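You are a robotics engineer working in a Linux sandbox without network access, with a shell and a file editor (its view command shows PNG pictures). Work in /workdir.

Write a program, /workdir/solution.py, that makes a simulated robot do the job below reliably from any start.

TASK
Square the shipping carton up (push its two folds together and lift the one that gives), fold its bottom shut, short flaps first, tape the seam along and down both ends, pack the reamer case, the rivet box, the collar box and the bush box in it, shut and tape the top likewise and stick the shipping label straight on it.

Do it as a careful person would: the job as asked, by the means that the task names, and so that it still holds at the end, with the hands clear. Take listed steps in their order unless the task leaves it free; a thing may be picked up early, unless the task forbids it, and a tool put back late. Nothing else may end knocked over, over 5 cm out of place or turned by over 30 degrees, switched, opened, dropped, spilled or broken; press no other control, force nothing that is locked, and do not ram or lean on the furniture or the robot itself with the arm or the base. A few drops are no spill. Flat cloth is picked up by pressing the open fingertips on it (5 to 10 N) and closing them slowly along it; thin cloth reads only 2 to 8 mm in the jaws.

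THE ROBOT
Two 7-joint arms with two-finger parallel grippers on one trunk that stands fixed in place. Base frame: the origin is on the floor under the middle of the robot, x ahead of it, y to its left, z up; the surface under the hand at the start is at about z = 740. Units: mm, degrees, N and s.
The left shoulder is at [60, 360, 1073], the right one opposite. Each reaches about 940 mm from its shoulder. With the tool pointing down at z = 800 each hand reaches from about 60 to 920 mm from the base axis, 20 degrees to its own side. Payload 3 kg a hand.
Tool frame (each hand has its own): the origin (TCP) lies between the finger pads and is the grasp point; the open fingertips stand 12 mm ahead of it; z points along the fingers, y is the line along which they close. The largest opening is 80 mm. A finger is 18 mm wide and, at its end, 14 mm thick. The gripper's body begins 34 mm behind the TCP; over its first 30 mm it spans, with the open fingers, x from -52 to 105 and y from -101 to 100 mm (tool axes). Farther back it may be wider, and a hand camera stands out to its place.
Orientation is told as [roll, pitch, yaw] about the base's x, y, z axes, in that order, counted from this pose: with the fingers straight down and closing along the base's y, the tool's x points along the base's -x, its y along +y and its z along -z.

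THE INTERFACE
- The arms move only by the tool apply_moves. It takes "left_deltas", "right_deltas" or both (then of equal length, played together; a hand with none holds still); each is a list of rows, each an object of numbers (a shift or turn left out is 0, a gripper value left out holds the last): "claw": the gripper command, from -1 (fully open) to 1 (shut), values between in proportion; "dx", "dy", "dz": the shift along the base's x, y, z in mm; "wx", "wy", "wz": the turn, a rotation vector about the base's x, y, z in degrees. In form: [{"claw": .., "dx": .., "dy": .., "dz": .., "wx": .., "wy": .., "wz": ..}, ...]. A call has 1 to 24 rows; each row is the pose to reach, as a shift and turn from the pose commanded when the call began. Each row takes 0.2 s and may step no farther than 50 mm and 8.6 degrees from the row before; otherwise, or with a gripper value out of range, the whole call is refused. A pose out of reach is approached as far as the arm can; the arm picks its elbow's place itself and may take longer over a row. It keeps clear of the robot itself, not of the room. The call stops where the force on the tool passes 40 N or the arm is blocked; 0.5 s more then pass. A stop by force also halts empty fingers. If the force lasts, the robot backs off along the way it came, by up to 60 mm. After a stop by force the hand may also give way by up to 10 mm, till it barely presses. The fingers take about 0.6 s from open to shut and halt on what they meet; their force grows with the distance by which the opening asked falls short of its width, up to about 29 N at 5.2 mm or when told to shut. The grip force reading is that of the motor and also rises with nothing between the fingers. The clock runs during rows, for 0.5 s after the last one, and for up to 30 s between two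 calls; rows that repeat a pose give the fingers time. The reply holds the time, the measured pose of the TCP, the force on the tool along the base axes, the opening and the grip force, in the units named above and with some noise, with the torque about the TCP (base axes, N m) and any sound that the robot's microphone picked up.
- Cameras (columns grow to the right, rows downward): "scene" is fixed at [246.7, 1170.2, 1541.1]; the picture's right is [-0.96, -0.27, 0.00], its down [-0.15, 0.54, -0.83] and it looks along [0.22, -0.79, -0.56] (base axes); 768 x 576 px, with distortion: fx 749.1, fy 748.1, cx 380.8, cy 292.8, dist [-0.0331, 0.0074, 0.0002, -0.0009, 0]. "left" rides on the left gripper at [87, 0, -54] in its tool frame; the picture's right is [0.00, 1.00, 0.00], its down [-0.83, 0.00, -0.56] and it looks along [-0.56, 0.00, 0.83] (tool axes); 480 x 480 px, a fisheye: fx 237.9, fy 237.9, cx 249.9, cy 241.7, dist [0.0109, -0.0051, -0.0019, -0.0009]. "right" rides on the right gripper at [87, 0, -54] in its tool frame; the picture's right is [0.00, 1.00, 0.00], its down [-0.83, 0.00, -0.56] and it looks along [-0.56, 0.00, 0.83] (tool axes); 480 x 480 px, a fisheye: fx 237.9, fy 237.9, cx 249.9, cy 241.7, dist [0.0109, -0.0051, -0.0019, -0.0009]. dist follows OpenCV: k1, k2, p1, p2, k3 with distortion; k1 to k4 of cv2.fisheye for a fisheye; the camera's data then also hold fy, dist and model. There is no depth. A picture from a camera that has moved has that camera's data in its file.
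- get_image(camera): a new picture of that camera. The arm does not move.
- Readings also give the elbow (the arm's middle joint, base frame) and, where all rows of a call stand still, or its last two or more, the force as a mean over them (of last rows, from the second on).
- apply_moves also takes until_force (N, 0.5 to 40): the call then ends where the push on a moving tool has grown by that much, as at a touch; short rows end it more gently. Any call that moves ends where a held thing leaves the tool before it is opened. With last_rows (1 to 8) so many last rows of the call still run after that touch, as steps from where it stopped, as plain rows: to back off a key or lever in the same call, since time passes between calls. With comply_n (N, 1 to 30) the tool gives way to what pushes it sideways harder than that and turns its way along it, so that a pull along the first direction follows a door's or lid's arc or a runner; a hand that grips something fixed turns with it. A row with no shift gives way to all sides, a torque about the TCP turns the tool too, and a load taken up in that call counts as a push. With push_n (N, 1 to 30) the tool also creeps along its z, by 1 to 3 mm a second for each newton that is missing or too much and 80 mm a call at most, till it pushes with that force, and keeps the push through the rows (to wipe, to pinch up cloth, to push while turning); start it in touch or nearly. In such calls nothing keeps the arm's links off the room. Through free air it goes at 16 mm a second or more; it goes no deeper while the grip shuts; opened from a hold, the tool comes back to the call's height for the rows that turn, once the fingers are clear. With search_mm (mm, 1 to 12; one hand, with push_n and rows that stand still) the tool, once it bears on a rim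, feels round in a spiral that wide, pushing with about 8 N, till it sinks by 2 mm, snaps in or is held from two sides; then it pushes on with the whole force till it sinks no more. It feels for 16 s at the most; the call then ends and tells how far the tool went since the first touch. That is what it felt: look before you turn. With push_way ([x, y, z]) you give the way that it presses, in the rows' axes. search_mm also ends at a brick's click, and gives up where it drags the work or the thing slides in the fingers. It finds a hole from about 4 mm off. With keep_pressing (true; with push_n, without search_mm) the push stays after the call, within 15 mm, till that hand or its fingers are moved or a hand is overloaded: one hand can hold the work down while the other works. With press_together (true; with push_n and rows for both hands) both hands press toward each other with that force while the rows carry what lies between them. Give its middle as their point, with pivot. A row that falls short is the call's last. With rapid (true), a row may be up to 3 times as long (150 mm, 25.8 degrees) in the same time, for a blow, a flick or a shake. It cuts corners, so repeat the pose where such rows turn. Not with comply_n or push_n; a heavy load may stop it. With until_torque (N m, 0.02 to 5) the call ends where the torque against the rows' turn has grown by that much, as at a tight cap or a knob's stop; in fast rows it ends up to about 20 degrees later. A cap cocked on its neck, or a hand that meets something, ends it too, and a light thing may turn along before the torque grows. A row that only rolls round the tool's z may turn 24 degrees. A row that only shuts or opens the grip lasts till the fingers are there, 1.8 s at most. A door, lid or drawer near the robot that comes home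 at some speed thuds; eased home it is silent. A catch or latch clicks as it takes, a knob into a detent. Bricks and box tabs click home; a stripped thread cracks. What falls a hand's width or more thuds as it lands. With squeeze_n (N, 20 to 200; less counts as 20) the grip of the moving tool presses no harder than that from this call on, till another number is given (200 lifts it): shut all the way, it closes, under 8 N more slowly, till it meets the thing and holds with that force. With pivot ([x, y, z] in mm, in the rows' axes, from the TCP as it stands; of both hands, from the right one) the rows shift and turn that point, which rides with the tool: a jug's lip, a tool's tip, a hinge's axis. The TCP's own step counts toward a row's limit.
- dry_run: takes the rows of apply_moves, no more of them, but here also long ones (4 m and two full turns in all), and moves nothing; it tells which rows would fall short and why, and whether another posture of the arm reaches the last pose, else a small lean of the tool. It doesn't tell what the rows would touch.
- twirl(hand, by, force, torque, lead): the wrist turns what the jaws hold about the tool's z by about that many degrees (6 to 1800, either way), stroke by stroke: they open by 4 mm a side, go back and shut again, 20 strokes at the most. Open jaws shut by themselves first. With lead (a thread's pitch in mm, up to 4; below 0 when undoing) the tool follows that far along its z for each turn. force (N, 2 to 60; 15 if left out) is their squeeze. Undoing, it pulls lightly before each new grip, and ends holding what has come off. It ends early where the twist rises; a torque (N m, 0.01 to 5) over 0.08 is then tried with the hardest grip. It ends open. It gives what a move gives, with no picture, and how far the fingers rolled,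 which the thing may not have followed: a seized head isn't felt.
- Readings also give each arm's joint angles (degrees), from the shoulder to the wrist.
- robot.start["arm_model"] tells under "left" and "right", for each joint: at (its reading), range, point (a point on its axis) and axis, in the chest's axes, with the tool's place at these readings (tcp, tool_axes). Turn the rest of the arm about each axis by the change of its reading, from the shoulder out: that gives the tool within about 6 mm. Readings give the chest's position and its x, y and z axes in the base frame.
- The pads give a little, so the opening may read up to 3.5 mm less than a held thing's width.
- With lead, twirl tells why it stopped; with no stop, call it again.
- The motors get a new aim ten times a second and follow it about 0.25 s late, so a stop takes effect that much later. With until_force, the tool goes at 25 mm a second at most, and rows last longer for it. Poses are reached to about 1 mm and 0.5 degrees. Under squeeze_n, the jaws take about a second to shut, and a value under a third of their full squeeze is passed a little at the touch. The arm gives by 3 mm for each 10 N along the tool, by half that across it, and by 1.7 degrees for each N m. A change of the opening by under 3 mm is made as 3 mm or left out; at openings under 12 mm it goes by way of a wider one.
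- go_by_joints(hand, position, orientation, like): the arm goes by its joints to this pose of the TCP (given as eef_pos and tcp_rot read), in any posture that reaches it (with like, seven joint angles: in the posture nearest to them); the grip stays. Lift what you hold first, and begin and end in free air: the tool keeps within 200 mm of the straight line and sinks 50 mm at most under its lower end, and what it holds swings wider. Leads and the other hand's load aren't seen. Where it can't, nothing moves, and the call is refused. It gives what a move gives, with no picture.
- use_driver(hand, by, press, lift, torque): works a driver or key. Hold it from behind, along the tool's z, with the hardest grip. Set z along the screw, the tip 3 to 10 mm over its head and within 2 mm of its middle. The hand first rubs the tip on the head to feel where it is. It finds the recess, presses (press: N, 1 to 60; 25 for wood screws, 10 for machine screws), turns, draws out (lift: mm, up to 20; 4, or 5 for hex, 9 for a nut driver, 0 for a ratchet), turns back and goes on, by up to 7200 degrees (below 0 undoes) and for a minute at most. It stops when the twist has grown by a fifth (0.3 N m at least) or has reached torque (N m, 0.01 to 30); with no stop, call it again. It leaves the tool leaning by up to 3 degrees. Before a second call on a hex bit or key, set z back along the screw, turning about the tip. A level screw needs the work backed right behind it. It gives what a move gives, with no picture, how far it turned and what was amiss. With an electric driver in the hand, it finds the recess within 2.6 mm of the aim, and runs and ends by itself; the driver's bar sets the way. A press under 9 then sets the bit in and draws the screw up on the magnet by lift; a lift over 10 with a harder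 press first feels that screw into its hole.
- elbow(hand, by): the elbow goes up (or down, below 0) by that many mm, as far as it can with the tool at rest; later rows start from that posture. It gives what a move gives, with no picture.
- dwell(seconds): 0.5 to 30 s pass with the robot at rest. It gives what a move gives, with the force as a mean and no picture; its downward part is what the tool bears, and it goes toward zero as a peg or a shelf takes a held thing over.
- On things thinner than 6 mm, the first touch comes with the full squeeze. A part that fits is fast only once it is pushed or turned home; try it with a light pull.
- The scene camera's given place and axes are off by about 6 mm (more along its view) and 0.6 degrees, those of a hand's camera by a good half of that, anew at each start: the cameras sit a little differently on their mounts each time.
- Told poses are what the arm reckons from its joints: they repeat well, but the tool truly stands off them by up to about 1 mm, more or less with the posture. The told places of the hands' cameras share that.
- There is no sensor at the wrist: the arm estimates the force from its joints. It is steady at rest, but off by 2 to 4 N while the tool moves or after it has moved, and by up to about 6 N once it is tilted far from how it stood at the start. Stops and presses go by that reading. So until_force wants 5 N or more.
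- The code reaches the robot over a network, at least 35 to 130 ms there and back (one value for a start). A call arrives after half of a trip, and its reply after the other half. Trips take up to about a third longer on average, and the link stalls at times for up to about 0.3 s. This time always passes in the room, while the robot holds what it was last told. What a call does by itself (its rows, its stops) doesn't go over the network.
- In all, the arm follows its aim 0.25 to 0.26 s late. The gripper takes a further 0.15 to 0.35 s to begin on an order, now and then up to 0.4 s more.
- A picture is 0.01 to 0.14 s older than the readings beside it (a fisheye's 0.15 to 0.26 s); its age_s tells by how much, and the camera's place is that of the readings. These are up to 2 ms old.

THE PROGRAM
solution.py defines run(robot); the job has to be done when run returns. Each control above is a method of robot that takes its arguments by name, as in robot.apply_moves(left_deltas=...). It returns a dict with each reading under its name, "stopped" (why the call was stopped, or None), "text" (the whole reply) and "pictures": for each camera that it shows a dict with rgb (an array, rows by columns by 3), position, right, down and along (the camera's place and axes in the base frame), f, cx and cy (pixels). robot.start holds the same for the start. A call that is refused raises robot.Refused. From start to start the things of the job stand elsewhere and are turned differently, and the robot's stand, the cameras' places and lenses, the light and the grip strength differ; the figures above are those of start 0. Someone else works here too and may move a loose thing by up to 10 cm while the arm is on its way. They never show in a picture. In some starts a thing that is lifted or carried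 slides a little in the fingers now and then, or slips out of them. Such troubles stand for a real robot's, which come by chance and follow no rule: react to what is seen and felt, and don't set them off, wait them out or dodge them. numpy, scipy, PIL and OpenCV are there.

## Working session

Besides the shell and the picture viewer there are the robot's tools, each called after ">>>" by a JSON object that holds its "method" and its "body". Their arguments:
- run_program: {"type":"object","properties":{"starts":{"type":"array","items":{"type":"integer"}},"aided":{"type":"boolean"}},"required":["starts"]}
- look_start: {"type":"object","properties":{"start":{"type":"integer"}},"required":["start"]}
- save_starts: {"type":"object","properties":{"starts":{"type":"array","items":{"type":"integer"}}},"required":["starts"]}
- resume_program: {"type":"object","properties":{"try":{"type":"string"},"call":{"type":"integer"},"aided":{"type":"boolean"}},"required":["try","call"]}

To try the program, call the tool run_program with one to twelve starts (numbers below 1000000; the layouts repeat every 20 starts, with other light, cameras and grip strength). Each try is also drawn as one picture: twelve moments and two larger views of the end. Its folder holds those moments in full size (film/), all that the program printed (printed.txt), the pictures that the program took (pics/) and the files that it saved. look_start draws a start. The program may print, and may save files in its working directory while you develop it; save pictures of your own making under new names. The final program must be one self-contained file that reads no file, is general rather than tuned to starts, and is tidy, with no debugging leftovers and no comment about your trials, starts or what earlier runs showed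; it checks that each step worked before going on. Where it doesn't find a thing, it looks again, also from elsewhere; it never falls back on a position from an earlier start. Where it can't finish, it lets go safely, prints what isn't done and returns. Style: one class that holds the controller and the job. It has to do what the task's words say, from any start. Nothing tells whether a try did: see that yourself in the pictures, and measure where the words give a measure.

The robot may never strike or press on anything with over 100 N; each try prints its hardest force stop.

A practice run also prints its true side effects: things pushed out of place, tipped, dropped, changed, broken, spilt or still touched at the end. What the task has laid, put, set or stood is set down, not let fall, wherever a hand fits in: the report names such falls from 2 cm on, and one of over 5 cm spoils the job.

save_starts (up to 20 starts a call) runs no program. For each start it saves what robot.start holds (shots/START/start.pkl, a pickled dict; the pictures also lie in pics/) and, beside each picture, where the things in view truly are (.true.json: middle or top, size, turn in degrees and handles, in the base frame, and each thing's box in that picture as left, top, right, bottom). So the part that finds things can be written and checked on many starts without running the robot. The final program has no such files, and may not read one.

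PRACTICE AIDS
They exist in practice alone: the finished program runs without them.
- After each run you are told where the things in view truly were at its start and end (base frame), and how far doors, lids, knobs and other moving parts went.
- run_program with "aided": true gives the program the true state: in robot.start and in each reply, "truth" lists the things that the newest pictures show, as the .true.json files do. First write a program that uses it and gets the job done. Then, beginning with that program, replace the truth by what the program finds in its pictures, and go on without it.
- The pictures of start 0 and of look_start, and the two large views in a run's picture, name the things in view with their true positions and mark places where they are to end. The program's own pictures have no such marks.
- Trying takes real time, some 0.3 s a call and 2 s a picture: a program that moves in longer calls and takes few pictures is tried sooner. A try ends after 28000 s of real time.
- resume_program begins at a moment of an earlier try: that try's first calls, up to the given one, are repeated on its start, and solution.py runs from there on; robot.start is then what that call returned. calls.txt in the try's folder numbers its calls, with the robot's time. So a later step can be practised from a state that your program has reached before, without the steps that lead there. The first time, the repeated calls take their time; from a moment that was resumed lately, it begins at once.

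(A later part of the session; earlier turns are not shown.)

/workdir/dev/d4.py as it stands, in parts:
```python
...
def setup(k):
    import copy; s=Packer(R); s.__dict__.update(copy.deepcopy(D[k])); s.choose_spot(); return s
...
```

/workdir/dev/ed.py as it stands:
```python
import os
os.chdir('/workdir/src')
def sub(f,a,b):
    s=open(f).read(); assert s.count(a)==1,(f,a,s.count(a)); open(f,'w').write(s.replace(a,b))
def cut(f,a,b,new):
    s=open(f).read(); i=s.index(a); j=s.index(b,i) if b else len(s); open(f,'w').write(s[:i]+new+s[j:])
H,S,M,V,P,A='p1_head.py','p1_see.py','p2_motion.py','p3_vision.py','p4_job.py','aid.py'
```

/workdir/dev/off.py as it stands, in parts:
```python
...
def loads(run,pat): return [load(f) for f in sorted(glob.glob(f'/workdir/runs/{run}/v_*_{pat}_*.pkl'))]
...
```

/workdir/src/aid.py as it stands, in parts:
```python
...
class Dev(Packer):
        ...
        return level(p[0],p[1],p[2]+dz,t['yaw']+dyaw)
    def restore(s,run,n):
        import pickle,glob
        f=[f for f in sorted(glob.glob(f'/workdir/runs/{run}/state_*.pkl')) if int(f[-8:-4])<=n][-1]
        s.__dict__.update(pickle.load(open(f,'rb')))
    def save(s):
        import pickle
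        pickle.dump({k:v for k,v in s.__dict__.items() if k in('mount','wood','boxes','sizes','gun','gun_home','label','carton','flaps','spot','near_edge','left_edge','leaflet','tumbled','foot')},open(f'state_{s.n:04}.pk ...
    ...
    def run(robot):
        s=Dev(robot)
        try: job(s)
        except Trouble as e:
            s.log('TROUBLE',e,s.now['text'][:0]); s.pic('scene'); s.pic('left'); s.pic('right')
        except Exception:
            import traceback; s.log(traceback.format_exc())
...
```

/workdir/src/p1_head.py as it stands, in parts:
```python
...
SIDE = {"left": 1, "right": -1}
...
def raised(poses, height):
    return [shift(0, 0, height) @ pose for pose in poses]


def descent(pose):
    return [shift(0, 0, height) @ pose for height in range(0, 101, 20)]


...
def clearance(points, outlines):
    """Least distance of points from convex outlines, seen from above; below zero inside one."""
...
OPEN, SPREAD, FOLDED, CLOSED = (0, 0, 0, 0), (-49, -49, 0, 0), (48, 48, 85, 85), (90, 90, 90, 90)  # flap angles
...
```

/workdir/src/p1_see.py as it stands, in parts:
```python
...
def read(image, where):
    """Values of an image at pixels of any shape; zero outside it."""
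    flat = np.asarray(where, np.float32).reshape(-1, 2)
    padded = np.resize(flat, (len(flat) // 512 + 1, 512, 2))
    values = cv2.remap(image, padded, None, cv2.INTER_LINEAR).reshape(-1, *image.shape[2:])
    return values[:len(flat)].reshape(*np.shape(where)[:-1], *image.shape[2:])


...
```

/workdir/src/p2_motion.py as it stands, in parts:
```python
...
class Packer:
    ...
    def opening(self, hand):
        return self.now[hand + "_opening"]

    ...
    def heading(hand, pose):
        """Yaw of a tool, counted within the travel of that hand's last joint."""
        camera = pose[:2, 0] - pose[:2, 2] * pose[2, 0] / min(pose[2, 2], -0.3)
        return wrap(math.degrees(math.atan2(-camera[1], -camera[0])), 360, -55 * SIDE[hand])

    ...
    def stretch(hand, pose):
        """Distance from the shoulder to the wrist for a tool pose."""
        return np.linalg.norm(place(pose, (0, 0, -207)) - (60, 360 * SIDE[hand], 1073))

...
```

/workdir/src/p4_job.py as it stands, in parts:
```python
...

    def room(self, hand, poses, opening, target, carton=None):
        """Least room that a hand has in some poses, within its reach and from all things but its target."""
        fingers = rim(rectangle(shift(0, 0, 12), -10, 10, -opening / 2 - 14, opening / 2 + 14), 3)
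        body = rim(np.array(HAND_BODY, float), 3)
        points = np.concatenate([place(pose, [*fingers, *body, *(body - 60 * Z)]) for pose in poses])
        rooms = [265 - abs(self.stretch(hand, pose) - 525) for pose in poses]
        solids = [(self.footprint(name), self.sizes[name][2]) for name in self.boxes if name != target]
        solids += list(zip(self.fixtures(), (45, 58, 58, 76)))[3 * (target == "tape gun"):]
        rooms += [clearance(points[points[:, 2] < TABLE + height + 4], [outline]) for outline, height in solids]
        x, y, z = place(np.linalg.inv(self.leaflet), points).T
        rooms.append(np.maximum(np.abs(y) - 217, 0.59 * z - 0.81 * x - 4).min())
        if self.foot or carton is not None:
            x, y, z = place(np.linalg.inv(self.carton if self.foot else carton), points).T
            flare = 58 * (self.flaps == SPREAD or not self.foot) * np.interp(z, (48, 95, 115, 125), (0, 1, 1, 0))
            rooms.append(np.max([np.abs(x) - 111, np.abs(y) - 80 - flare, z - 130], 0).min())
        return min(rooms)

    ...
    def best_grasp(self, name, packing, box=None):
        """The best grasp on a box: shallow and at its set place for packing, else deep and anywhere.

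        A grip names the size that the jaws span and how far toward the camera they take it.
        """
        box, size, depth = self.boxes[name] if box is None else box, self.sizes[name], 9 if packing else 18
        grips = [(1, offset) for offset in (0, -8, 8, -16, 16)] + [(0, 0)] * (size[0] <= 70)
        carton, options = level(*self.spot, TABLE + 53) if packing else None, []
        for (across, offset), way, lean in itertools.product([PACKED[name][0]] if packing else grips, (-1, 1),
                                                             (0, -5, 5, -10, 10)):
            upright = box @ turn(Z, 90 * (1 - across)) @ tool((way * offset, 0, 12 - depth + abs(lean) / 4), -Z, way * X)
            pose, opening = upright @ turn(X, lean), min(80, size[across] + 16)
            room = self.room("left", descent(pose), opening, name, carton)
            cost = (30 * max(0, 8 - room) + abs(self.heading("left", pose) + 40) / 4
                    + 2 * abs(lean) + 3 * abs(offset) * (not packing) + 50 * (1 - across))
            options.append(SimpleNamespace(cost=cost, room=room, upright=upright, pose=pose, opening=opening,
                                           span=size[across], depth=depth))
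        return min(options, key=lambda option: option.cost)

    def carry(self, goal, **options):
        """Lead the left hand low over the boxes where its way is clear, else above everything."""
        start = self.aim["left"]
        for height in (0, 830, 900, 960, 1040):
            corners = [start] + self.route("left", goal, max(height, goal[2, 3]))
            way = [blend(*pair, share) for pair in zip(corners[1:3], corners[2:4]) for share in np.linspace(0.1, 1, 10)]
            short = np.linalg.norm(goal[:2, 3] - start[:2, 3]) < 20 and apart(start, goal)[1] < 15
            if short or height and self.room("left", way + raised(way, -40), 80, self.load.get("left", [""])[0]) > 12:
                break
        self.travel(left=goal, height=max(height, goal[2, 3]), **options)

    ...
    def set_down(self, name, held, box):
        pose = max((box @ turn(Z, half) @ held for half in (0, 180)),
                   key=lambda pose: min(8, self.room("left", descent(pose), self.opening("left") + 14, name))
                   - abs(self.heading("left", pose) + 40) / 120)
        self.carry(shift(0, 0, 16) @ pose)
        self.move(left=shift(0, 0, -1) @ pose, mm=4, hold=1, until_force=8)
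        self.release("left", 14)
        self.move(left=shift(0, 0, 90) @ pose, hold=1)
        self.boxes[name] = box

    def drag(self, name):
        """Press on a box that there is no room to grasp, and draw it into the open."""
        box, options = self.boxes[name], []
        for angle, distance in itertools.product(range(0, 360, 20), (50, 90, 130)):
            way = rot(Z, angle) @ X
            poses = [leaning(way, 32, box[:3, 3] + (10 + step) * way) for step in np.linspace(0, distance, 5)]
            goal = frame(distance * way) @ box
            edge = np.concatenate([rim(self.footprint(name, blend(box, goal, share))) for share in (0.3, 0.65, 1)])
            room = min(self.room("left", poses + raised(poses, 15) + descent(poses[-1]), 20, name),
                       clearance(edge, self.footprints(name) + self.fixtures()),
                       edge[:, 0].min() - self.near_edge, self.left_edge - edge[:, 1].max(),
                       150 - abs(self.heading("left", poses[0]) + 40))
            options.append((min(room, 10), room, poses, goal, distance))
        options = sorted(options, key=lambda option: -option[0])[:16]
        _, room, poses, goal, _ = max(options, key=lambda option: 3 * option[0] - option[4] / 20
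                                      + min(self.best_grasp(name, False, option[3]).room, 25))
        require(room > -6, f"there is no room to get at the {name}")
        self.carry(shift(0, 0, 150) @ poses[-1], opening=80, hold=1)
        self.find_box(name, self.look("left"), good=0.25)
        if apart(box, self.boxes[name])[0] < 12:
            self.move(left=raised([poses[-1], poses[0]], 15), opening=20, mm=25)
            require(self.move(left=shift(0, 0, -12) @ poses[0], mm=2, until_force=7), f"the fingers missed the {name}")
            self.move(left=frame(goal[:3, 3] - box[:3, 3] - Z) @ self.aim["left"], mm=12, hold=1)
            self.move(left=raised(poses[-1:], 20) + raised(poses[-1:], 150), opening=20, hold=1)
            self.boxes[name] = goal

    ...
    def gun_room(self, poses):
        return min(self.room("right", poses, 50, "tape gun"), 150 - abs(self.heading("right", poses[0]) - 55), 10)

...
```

```bash
cd /workdir/dev; python3 - <<'E'
from ed import *
sub(P,'''    def room(self, hand, poses, opening, target, carton=None):
        """Least room that a hand has in some poses, within its reach and from all things but its target."""
''','''    def reach(self, hand, poses):
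        """How far the least convenient of some poses lies within the reach of an arm."""
        return min(min(265 - abs(self.stretch(hand, pose) - 525), 160 - abs(self.heading(hand, pose) + 50 * SIDE[hand]))
                   for pose in poses)

    def room(self, poses, opening, target, carton=None):
        """Least room between a hand in some poses and all things but its target."""
''')
sub(P,'''        rooms = [265 - abs(self.stretch(hand, pose) - 525) for pose in poses]
''','')
sub(P,'rooms += [clearance(points[','rooms = [clearance(points[')
sub(P,'room = self.room("left", descent(pose), opening, name, carton)','room = min(self.room(descent(pose), opening, name, carton), self.reach("left", descent(pose)))')
sub(P,'self.room("left", way + raised(way, -40), 80,','self.room(way + raised(way, -35), 80,')
sub(P,'''min(8, self.room("left", descent(pose), self.opening("left") + 14, name))''','''min(8, self.room(descent(pose), self.opening("left") + 14, name))''')
sub(P,'''self.room("left", poses + raised(poses, 15) + descent(poses[-1]), 20, name),''','''self.room(poses + raised(poses, 15) + descent(poses[-1]), 20, name),''')
sub(P,'''150 - abs(self.heading("left", poses[0]) + 40))''','''self.reach("left", poses + descent(poses[-1])))''')
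sub(P,'''min(self.room("right", poses, 50, "tape gun"), 150 - abs(self.heading("right", poses[0]) - 55), 10)''','''min(self.room(poses, 50, "tape gun"), self.reach("right", poses), 10)''')
cut(A,'    def restore(s','    def save(s','''    def restore(s):
        import pickle,base64; s.__dict__.update(pickle.loads(base64.b64decode(STATE)))
''')
E
python3 d4.py | grep -E "^(1|3|13|17) "; cat > st.py <<'E'
# usage: st.py RUN N 'body'  -> src/r.py
import sys,glob,pickle,base64
f=[f for f in sorted(glob.glob(f'/workdir/runs/{sys.argv[1]}/state_*.pkl')) if int(f[-8:-4])<=int(sys.argv[2])][-1]; print(f)
open('/workdir/src/r.py','w').write(f"STATE={base64.b64encode(open(f,'rb').read())!r}\n@dev\ndef run(s):\n    s.restore(); s.n={sys.argv[2]}\n    {sys.argv[3]}\n")
import os; os.system('/workdir/src/mk r.py')
E
python3 - <<'E'
from d4 import *
d=loads('048_start37','mishap')[0].d; e=loads('048_start37','mishap')[1].d; s=setup(17)
st=dict(mount={'left':d['mount'],'right':e['mount']},wood={'left':d['wood'],'right':e['wood']},boxes=d['boxes'],gun=d['gun'],gun_home=d['gun'],label=d['label'],carton=d['carton'],flaps=FOLDED,foot=126,spot=s.spot,near_edge=s.near_edge,left_edge=s.left_edge,leaflet=s.leaflet)
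pickle.dump(st,open('/workdir/runs/048_start37/state_0139.pkl','wb')); print(s.spot)
E
python3 st.py 048_start37 139 "s.stand_by(yaw=50); s.attempt(s.stow_gun,1); s.pic('scene')"; sed -n 137,141p ../runs/048_start37/calls.txt | cut -c1-150
```

```text
1 ['rea 71', 'riv 8'] | pack room [84, 12, 84, 98] [] 1.6s
3 ['bus 32', 'rea 24', 'DRAG col [240. 347.]->[325. 378.]'] | pack room [43, 8, 20, 95] [941] 2.7s
13 ['bus 66', 'rea 59'] | pack room [8, 44, 20, 83] [] 1.5s
17 ['col 83', 'bus 33', 'rea 13', 'riv 123'] | pack room [18, 21, 18, 72] [] 2.5s
[475.    69.27]
/workdir/runs/048_start37/state_0139.pkl
137 302.6 s apply_moves
138 305.2 s apply_moves
139 308.3 s apply_moves
140 308.5 s get_image
141 308.6 s get_image
```

>>> {"method": "resume_program", "body": {"try": "048_start37", "call": 139, "aided": true}}

```text
start 37: the program ran to its end; ended at 417 s after 47 calls; force stops 0; side effects: none; picture: runs/049_start37/film.png
truly, at the start (base frame, mm): shipping carton middle [488.0, -132.0, 742.0], turned -110.0 degrees; reamer case middle [564.0, 84.0, 752.0], turned -72.0 degrees; shipping carton inside top [446.0, -117.0, 818.0], turned -110.0 degrees; rivet box middle [341.0, 49.0, 758.0], turned 167.0 degrees; collar box middle [389.0, 264.0, 758.0], turned -48.0 degrees; bush box middle [541.0, 223.0, 757.0], turned 17.0 degrees; shipping label middle [672.0, -452.0, 815.0], turned -80.0 degrees; leaflet middle [739.0, -42.0, 873.0], turned -92.0 degrees; shipping carton back top flap middle [522.0, -303.0, 751.0], turned to 0.0 degrees (shut 90.0, open 0.0); shipping carton back wall middle [438.0, -273.0, 751.0], turned to 178.0 degrees (shut 90.0, open 0.0); shipping carton back bottom flap middle [355.0, -243.0, 751.0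], turned to 0.0 degrees (shut 90.0, open 0.0); red tape gun middle [392.0, -500.0, 769.0], turned 7.0 degrees; shipping carton front top flap middle [572.0, -162.0, 742.0], turned to 0.0 degrees (shut 90.0, open 0.0); shipping carton left top flap middle [579.0, -132.0, 748.0], turned to 0.0 degrees (shut 90.0, open 0.0); shipping carton left wall middle [499.0, -103.0, 748.0], turned to 2.0 degrees (shut 90.0, open 0.0); shipping carton front bottom flap middle [405.0, -102.0, 742.0], turned to 0.0 degrees (shut 90.0, open 0.0)
truly, at the end (base frame, mm): shipping carton middle [474.0, 159.0, 866.0], turned -177.0 degrees; reamer case middle [679.0, 365.0, 752.0], turned 0.0 degrees; shipping carton inside top [479.0, 83.0, 911.0], turned -177.0 degrees; rivet box middle [317.0, 308.0, 758.0], turned 90.0 degrees; collar box middle [528.0, 365.0, 758.0], turned 0.0 degrees; bush box middle [421.0, 364.0, 757.0], turned 0.0 degrees; shipping label middle [672.0, -452.0, 815.0], turned -80.0 degrees; shipping carton front bottom flap middle [476.0, 130.0, 941.0], turned to 51.1 degrees (shut 90.0, open 0.0); shipping carton back bottom flap middle [478.0, 35.0, 942.0], turned to 49.8 degrees (shut 90.0, open 0.0); shipping carton back wall middle [480.0, 6.0, 866.0], turned to 91.3 degrees (shut 90.0, open 0.0); red tray middle [547.0, 550.0, 757.0], turned -90.0 degrees; shipping carton left bottom flap middle [546.0, 87.0, 915.0], turned to 87.9 degrees (shut 90.0, open 0.0); shipping carton right bottom flap middle [409.0, 78.0, 915.0], turned to 87.9 degrees (shut 90.0, open 0.0); green tray middle [342.0, 553.0, 757.0], turned -90.0 degrees; shipping carton front top flap middle [474.0, 158.0, 778.0], turned to 1.3 degrees (shut 90.0, open 0.0); shipping carton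 back top flap middle [480.0, 6.0, 778.0], turned to 0.0 degrees (shut 90.0, open 0.0)
truly, parts that move: shipping carton back top flap turns from 90 (shut) to 0 (open) degrees: 0 at the start, -1.7 to 8.9 on the way, 0 at the end; shipping carton back wall turns from 90 (shut) to 0 (open) degrees: 178 at the start, 45.2 to 178 on the way, 91.3 at the end; shipping carton back bottom flap turns from 90 (shut) to 0 (open) degrees: 0 at the start, -90.1 to 89.8 on the way, 49.8 at the end; shipping carton front top flap turns from 90 (shut) to 0 (open) degrees: 0 at the start, -0.6 to 2.6 on the way, 1.3 at the end; shipping carton left top flap turns from 90 (shut) to 0 (open) degrees: 0 at the start, 0 to 0.3 on the way, 0.2 at the end; shipping carton left wall turns from 90 (shut) to 0 (open) degrees: 2 at the start, 2 to 134.8 on the way, 88.7 at the end; shipping carton front bottom flap turns from 90 (shut) to 0 (open) degrees: 0 at the start, -91 to 90 on the way, 51.1 at the end; shipping carton left bottom flap turns from 90 (shut) to 0 (open) degrees: 0 at the start, 0 to 101.5 on the way, 87.9 at the end
Trouble: a pose is out of reach
```

```bash
cd /workdir; ls runs | tail -5; ./lg 049 200 | tail -80; cat runs/049_start37/printed.txt | tail -20
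```

```text
047_start24
047_start37
048_start23
048_start37
049_start37
#140 t=312.6 stand_by L [480 409 1060] [0 0 -50] F[1 1 -1] o80 R [480 -271 1060] [0 0 50] F[0 1 2] o0 
STEP stow_gun #140
#141 t=315.8 hover_gun R [386 -515 959] [0 0 8] F[1 0 1] o56 
#143 t=320.4 look_over L [547 254 1083] [0 9 -100] F[-1 2 -1] o80 R [546 -254 1083] [0 9 100] F[-1 0 1] o80 
 SEEN red tape gun [556.5 -57.9 761. ] -79.2 fit [0.15, 0.48] err [2.5 -3.9] -1.2 tilt 176
#146 t=331.0 hover_gun R [572 -144 996] [0 0 -79] F[0 2 1] o56 
#147 t=332.1 hover_gun R [573 -144 951] [0 0 -79] F[-1 0 -2] o56 
 SEEN red tape gun [554.9 -55.7 761. ] -79.6 fit [0.69] err [0.9 -1.7] -1.6 tilt 176
#149 t=338.5 lift_gun R [560 -80 907] [0 0 100] F[0 2 2] o50 
#150 t=339.6 lift_gun R [559 -80 821] [0 0 100] F[0 1 1] o50 
#151 t=342.9 lift_gun R [560 -81 761] [0 0 100] F[1 0 0] o50 
#152 t=344.9 lift_gun R [560 -81 761] [0 0 100] F[0 1 1] o22 
#153 t=347.9 lift_gun R [564 -108 968] [0 -16 100] F[-1 1 -4] o22 
#154 t=351.5 lay_gun R [352 -521 975] [0 -16 -172] F[2 0 -3] o22 
#155 t=353.8 lay_gun R [327 -524 807] [0 -5 -172] F[0 0 -3] o22 
#156 t=356.6 lay_gun R [324 -524 768] [0 0 -172] F[3 0 -4] o22 
#157 t=358.3 lay_gun R [324 -525 768] [0 0 -172] F[1 2 1] o56 
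#158 t=362.3 lay_gun R [324 -524 919] [0 0 -172] F[1 1 2] o56 
#159 t=367.8 hover_gun R [384 -516 1040] [0 0 16] F[0 0 0] o56 
#160 t=369.2 hover_gun R [386 -516 959] [0 0 8] F[0 0 0] o56 
 SEEN red tape gun [299.5 -525.2 761. ] 6.3 fit [0.7] err [3.5 1.8] -1.7 tilt 176
#162 t=372.4 lift_gun R [324 -523 821] [0 0 6] F[0 2 0] o50 
#163 t=375.6 lift_gun R [325 -522 761] [0 0 6] F[0 2 2] o50 
#164 t=377.8 lift_gun R [324 -522 761] [0 0 6] F[0 2 2] o22 
#165 t=380.9 lift_gun R [352 -519 968] [0 15 6] F[1 0 -2] o22 
#166 t=382.3 lay_gun R [352 -520 976] [0 15 8] F[0 1 -3] o22 
#167 t=384.8 lay_gun R [327 -524 807] [0 5 8] F[1 1 -3] o22 
#168 t=388.4 lay_gun R [324 -524 768] [0 0 8] F[1 0 -4] o22 
#169 t=390.9 lay_gun R [323 -524 768] [0 0 8] F[1 0 0] o56 
#170 t=394.4 lay_gun R [325 -523 918] [0 0 8] F[-1 0 1] o56 
#171 t=397.4 hover_gun R [386 -515 959] [0 0 8] F[2 0 2] o56 
 SEEN red tape gun [300.4 -526.7 761. ] 6.3 fit [0.7] err [4.4 1.3] -1.7 tilt 176
#173 t=400.4 lift_gun R [326 -523 873] [0 0 6] F[0 1 1] o50 right hand out of reach, approached as far as the arm can: row 5 (row 5: the arm would meet the robot's body; short by 9.0 mm and 0.0 degree
MISHAP a pose is out of reach
#174 PIC scene Bb=49.8 Bw=91.3 carton [474.0, 159.0, 866.0] yaw -177.0 tilt 90 fbf=51.1 ftf=1.3 lbf=87.9 lw=88.7 rbf=87.9 rw=88.7
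#177 t=402.3 let_go L [547 254 1083] [0 9 -100] F[-2 0 -1] o80 
#178 t=403.2 let_go L [547 254 1083] [0 9 -100] F[-2 0 -1] o80 
#179 t=404.8 let_go R [326 -524 873] [0 0 6] F[-1 1 2] o70 
#180 t=406.3 let_go R [326 -524 923] [0 0 6] F[0 1 1] o70 
#181 t=408.9 stand_by L [480 410 1060] [0 0 -50] F[0 0 -1] o80 
#182 t=412.0 stand_by R [480 -271 1060] [0 0 50] F[1 1 1] o70 
#183 t=416.6 stand_by R [480 -271 1060] [0 0 50] F[1 2 0] o70 
TROUBLE a pose is out of reach 
#184 PIC scene Bb=49.8 Bw=91.3 carton [474.0, 159.0, 866.0] yaw -177.0 tilt 90 fbf=51.1 ftf=1.3 lbf=87.9 lw=88.7 rbf=87.9
#185 PIC left Bb=49.8 Bt=0.0 Bw=91.3 carton [474.0, 159.0, 866.0] yaw -177.0 tilt 90 fbf=51.1 ftf=1.3 lbf=87.9 rbf=87.9
#186 PIC right Bb=49.8 Bt=0.0 Bw=91.3 carton [474.0, 159.0, 866.0] yaw -177.0 tilt 90 fbf=51.1 ftf=1.3 lbf=87.9 rbf=87.9
Trouble: a pose is out of reach
```

```bash
cd /workdir/src; wc -l p*.py; cat p1_head.py p2_motion.py
```

```text
  146 p1_head.py
  396 p1_see.py
  136 p2_motion.py
   92 p3_vision.py
  721 p4_job.py
 1491 total
"""Make up a shipping carton, pack four boxes in it, tape it shut and label it.

Poses are 4 x 4 matrices in the base frame (mm, degrees). The frame of the standing carton
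lies in the middle of its walls, with x along the seam, away from the robot, and z up.
"""
import contextlib
import functools
import itertools
import math
from types import SimpleNamespace

import cv2
import numpy as np
from scipy.optimize import least_squares
from scipy.spatial.transform import Rotation

X, Y, Z = np.eye(3)
TABLE = 740.0
DOWN = np.diag([-1.0, 1.0, -1.0])
HANDS = ("left", "right")
SIDE = {"left": 1, "right": -1}


def sin(degrees):
    return math.sin(math.radians(degrees))


def cos(degrees):
    return math.cos(math.radians(degrees))


def wrap(angle, period=360.0, middle=0.0):
    return (angle - middle + period / 2) % period - period / 2 + middle


def rot(axis, degrees):
    return Rotation.from_rotvec(np.asarray(axis, float) * degrees, degrees=True).as_matrix()


def frame(origin=(0, 0, 0), axes=np.eye(3)):
    pose = np.eye(4)
    pose[:3, :3], pose[:3, 3] = axes, origin
    return pose


def level(x, y, z, yaw=0.0):
    return frame((x, y, z), rot(Z, yaw))


def shift(x, y, z):
    return frame((x, y, z))


def turn(axis, degrees):
    return frame(axes=rot(axis, degrees))


def place(pose, points):
    return np.asarray(points, float) @ pose[:3, :3].T + pose[:3, 3]


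def yaw_of(pose):
    return math.degrees(math.atan2(pose[1, 0], pose[0, 0]))


def tool(point, along, x):
    """Tool pose with the TCP at point, the fingers along a direction and the camera toward x."""
    z, x = np.asarray(along, float), np.asarray(x, float)
    return frame(point, np.stack([x, np.cross(z, x), z], 1))


def leaning(outward, lean, tip):
    """Tool that leans outward, camera on that side, with its fingertips' inner edge at tip."""
    outward = np.asarray(outward, float)
    x, z = outward * cos(lean) - Z * sin(lean), -outward * sin(lean) - Z * cos(lean)
    return tool(np.asarray(tip, float) - 12 * z - 9 * x, z, x)


def gap(start, end):
    """Shift and rotation vector from one pose to another."""
    turning = Rotation.from_matrix(end[:3, :3] @ start[:3, :3].T).as_rotvec(degrees=True)
    return end[:3, 3] - start[:3, 3], turning


def apart(start, end):
    return tuple(np.linalg.norm(part) for part in gap(start, end))


def blend(start, end, share):
    step, turning = gap(start, end)
    return frame(start[:3, 3] + share * step, rot(turning, share) @ start[:3, :3])


def raised(poses, height):
    return [shift(0, 0, height) @ pose for pose in poses]


def descent(pose):
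    return [shift(0, 0, height) @ pose for height in range(0, 101, 20)]


def rim(outline, count=6):
    """Points spread along the edges of an outline."""
    edges = np.roll(outline, -1, 0) - outline
    return np.concatenate([outline + edges * k / count for k in range(count)])


def clearance(points, outlines):
    """Least distance of points from convex outlines, seen from above; below zero inside one."""
    least = np.inf
    for outline in outlines:
        corners = outline[:, :2]
        edges = np.roll(corners, -1, 0) - corners
        offsets = points[:, None, :2] - corners
        along = np.clip((offsets * edges).sum(2) / (edges ** 2).sum(1), 0, 1)
        distance = np.linalg.norm(offsets - along[..., None] * edges, axis=2).min(1)
        inside = np.ptp(1 * (edges[:, 0] * offsets[..., 1] > edges[:, 1] * offsets[..., 0]), axis=1) == 0
        least = np.where(inside, -distance, distance).min(initial=least)
    return least


def rectangle(pose, x0, x1, y0, y1):
    return place(pose, [(x0, y0, 0), (x1, y0, 0), (x1, y1, 0), (x0, y1, 0)])


BOXES = {
    "rivet box": (85, 55, 36),
    "collar box": (70, 50, 36),
    "bush box": (60, 45, 34),
    "reamer case": (125, 40, 24),
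}
COLOURS = {"rivet box": "blue", "collar box": "green", "bush box": "pale", "reamer case": "orange"}
PACKED = {  # grip on the box; place of the TCP, side of the camera and pitch in the carton's frame
    "bush box": ((0, 17), (0, 14, 1), -Y, 6),
    "collar box": ((0, 17), (0, -14, 1), Y, 6),
    "reamer case": ((1, 0), (8, -27, 31), -X, 0),
    "rivet box": ((1, -6), (8, 27, 36), -X, 0),
}
WALLS = ((Y, 78, 108, 52), (-Y, 78, 108, 52), (X, 108, 78, 47), (-X, 108, 78, 47))  # side, distance, half width, top
OPEN, SPREAD, FOLDED, CLOSED = (0, 0, 0, 0), (-49, -49, 0, 0), (48, 48, 85, 85), (90, 90, 90, 90)  # flap angles
OUTLOOKS = ((560, 330, 1150, 25, -100), (470, 230, 1200, 15, 0), (400, 380, 1130, 15, -40), (620, 190, 1150, 20, 40))
HAND_BODY = [(105, 15, -48), (20, 101, -34), (-20, 101, -34), (-52, 15, -46),
             (-52, -15, -46), (-20, -101, -34), (20, -101, -34), (105, -15, -48)]
GUN_GRIP = tool((53, 0, 0), -Z, -X)  # in the gun's frame: mid-handle, x toward the roll
ROLLER = np.array([236.0, -34.0, 0.0])
CAMERA = tool((87, 0, -54), (-sin(34), 0, cos(34)), Y)  # in the frame of its tool


class Trouble(Exception):
    """A step did not work."""


def require(condition, complaint):
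    if not condition:
        raise Trouble(complaint)


class Packer:
    def __init__(self, robot):
        self.robot = robot
        self.now = robot.start
        self.aim = {hand: self.pose(hand) for hand in HANDS}
        self.sounds = ""
        self.mount = {hand: np.eye(4) for hand in HANDS}
        self.wood, self.boxes, self.sizes = {}, {}, dict(BOXES)
        self.gun = self.gun_home = self.label = self.carton = self.flaps = self.spot = None
        self.near_edge = self.left_edge = self.leaflet = None
        self.tumbled = set()
        self.foot = None  # how far the squared carton reaches below its middle
        self.load = {}  # what a hand holds, as the way to put it down

    # ---------------------------------------------------------------- moving

    def call(self, name, **arguments):
        reply = getattr(self.robot, name)(**arguments)
        if "left_eef_pos" in reply:
            self.now = reply
        self.sounds += f" {reply.get('heard') or ''}"
        return reply

    def pose(self, hand):
        turned = Rotation.from_euler("xyz", self.now[hand + "_tcp_rot"], degrees=True)
        return frame(self.now[hand + "_eef_pos"], turned.as_matrix() @ DOWN)

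    def force(self, hand):
        return np.array(self.now[hand + "_ft_force"])

    def opening(self, hand):
        return self.now[hand + "_opening"]

    def move(self, left=None, right=None, opening=None, mm=40, deg=8, hold=0, **options):
        """Lead the hands through poses, in step. True if an until_force touch ended the move."""
        paths = {hand: [path] if isinstance(path, np.ndarray) else list(path)
                 for hand, path in zip(HANDS, (left, right)) if path is not None}
        rows, last = [], {hand: self.aim[hand] for hand in paths}
        for index in range(max(map(len, paths.values()))):
            goal = {hand: path[min(index, len(path) - 1)] for hand, path in paths.items()}
            sizes = [apart(last[hand], goal[hand]) for hand in paths]
            count = max(1, math.ceil(max(max(far / mm, angle / deg) for far, angle in sizes) - 1e-6))
            rows += [{hand: blend(last[hand], goal[hand], (k + 1) / count) for hand in paths}
                     for k in range(count)]
            last = goal
        rows += [last] * hold
        for first in range(0, len(rows), 24):
            if self.play(rows[first:first + 24], opening, options):
                return True
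        return False

    def play(self, rows, opening, options):
        deltas = {}
        for hand in rows[0]:
            claw = {} if opening is None else {"claw": 1 - opening / 40}
            steps = [np.concatenate(gap(self.aim[hand], row[hand])).tolist() for row in rows]
            deltas[hand + "_deltas"] = [dict(zip(("dx", "dy", "dz", "wx", "wy", "wz"), step), **claw)
                                        for step in steps]
        reply = self.call("apply_moves", **deltas, **options)
        short = False
        for hand, goal in rows[-1].items():
            far, angle = apart(goal, self.pose(hand))
            give = 6 + 0.6 * np.linalg.norm(self.force(hand))
            short |= "out of reach" in reply["text"] and (far > give or angle > give)
        for hand, goal in rows[-1].items():
            self.aim[hand] = self.pose(hand) if short or reply["stopped"] else goal
        stop = (reply["stopped"] or "").split(";")[0]
        touched = "as much as was asked" in stop
        require(touched or not stop, stop)
        require(touched or not short, "a pose is out of reach")
        return touched

    def both(self, pairs, **options):
        left, right = zip(*pairs)
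        return self.move(left, right, **options)

    def one(self, hand, path, **options):
        return self.move(**{hand: path}, **options)

    def grip(self, hand, opening, hold=2):
        self.one(hand, self.aim[hand], opening=opening, hold=hold)
        return self.opening(hand)

    @staticmethod
    def heading(hand, pose):
        """Yaw of a tool, counted within the travel of that hand's last joint."""
        camera = pose[:2, 0] - pose[:2, 2] * pose[2, 0] / min(pose[2, 2], -0.3)
        return wrap(math.degrees(math.atan2(-camera[1], -camera[0])), 360, -55 * SIDE[hand])

    @staticmethod
    def stretch(hand, pose):
        """Distance from the shoulder to the wrist for a tool pose."""
        return np.linalg.norm(place(pose, (0, 0, -207)) - (60, 360 * SIDE[hand], 1073))

    def route(self, hand, goal, height):
        """Up to a height, across to above the goal, turning the way that the wrist can, and down."""
        start = self.aim[hand]
        above = [shift(0, 0, max(0, height - pose[2, 3])) @ pose for pose in (start, goal)]
        first, second = self.heading(hand, start), self.heading(hand, goal)
        middle = blend(*above, 0.5)
        if abs(first - second) > 140:
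            middle[:3, :3] = rot(Z, (first + second) / 2) @ DOWN
        while self.stretch(hand, middle) < 300:
            middle[0, 3] += 10
        return [above[0], middle, above[1], goal]

    def travel(self, left=None, right=None, height=1010, **options):
        goals = {hand: goal for hand, goal in zip(HANDS, (left, right)) if goal is not None}
        self.move(**{hand: self.route(hand, goal, height) for hand, goal in goals.items()},
                  **{"mm": 48, "deg": 8.4, **options})

    def aside(self, hand, yaw=0):
        """Waiting pose of a hand beside the working spot; yaw counts toward camera outward."""
        middle = 0 if self.spot is None else self.spot[1]
        return frame((480, middle + 340 * SIDE[hand], 1060), rot(Z, -yaw * SIDE[hand]) @ DOWN)

    def stand_by(self, hands=HANDS, yaw=0, **options):
        """Take hands to their waiting poses, with the elbows up."""
        self.travel(**{hand: self.aside(hand, yaw) for hand in hands}, **options)
        for hand in hands:
            joints = self.now[hand + "_joint angles"]
            if max(abs(joints[2]), abs(joints[4])) > 35:
                self.call("go_by_joints", hand=hand, position=self.aim[hand][:3, 3].tolist(),
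                          orientation=[0, 0, -yaw * SIDE[hand]], like=[0, 0, 0, 130, 0, 50, -yaw])
```

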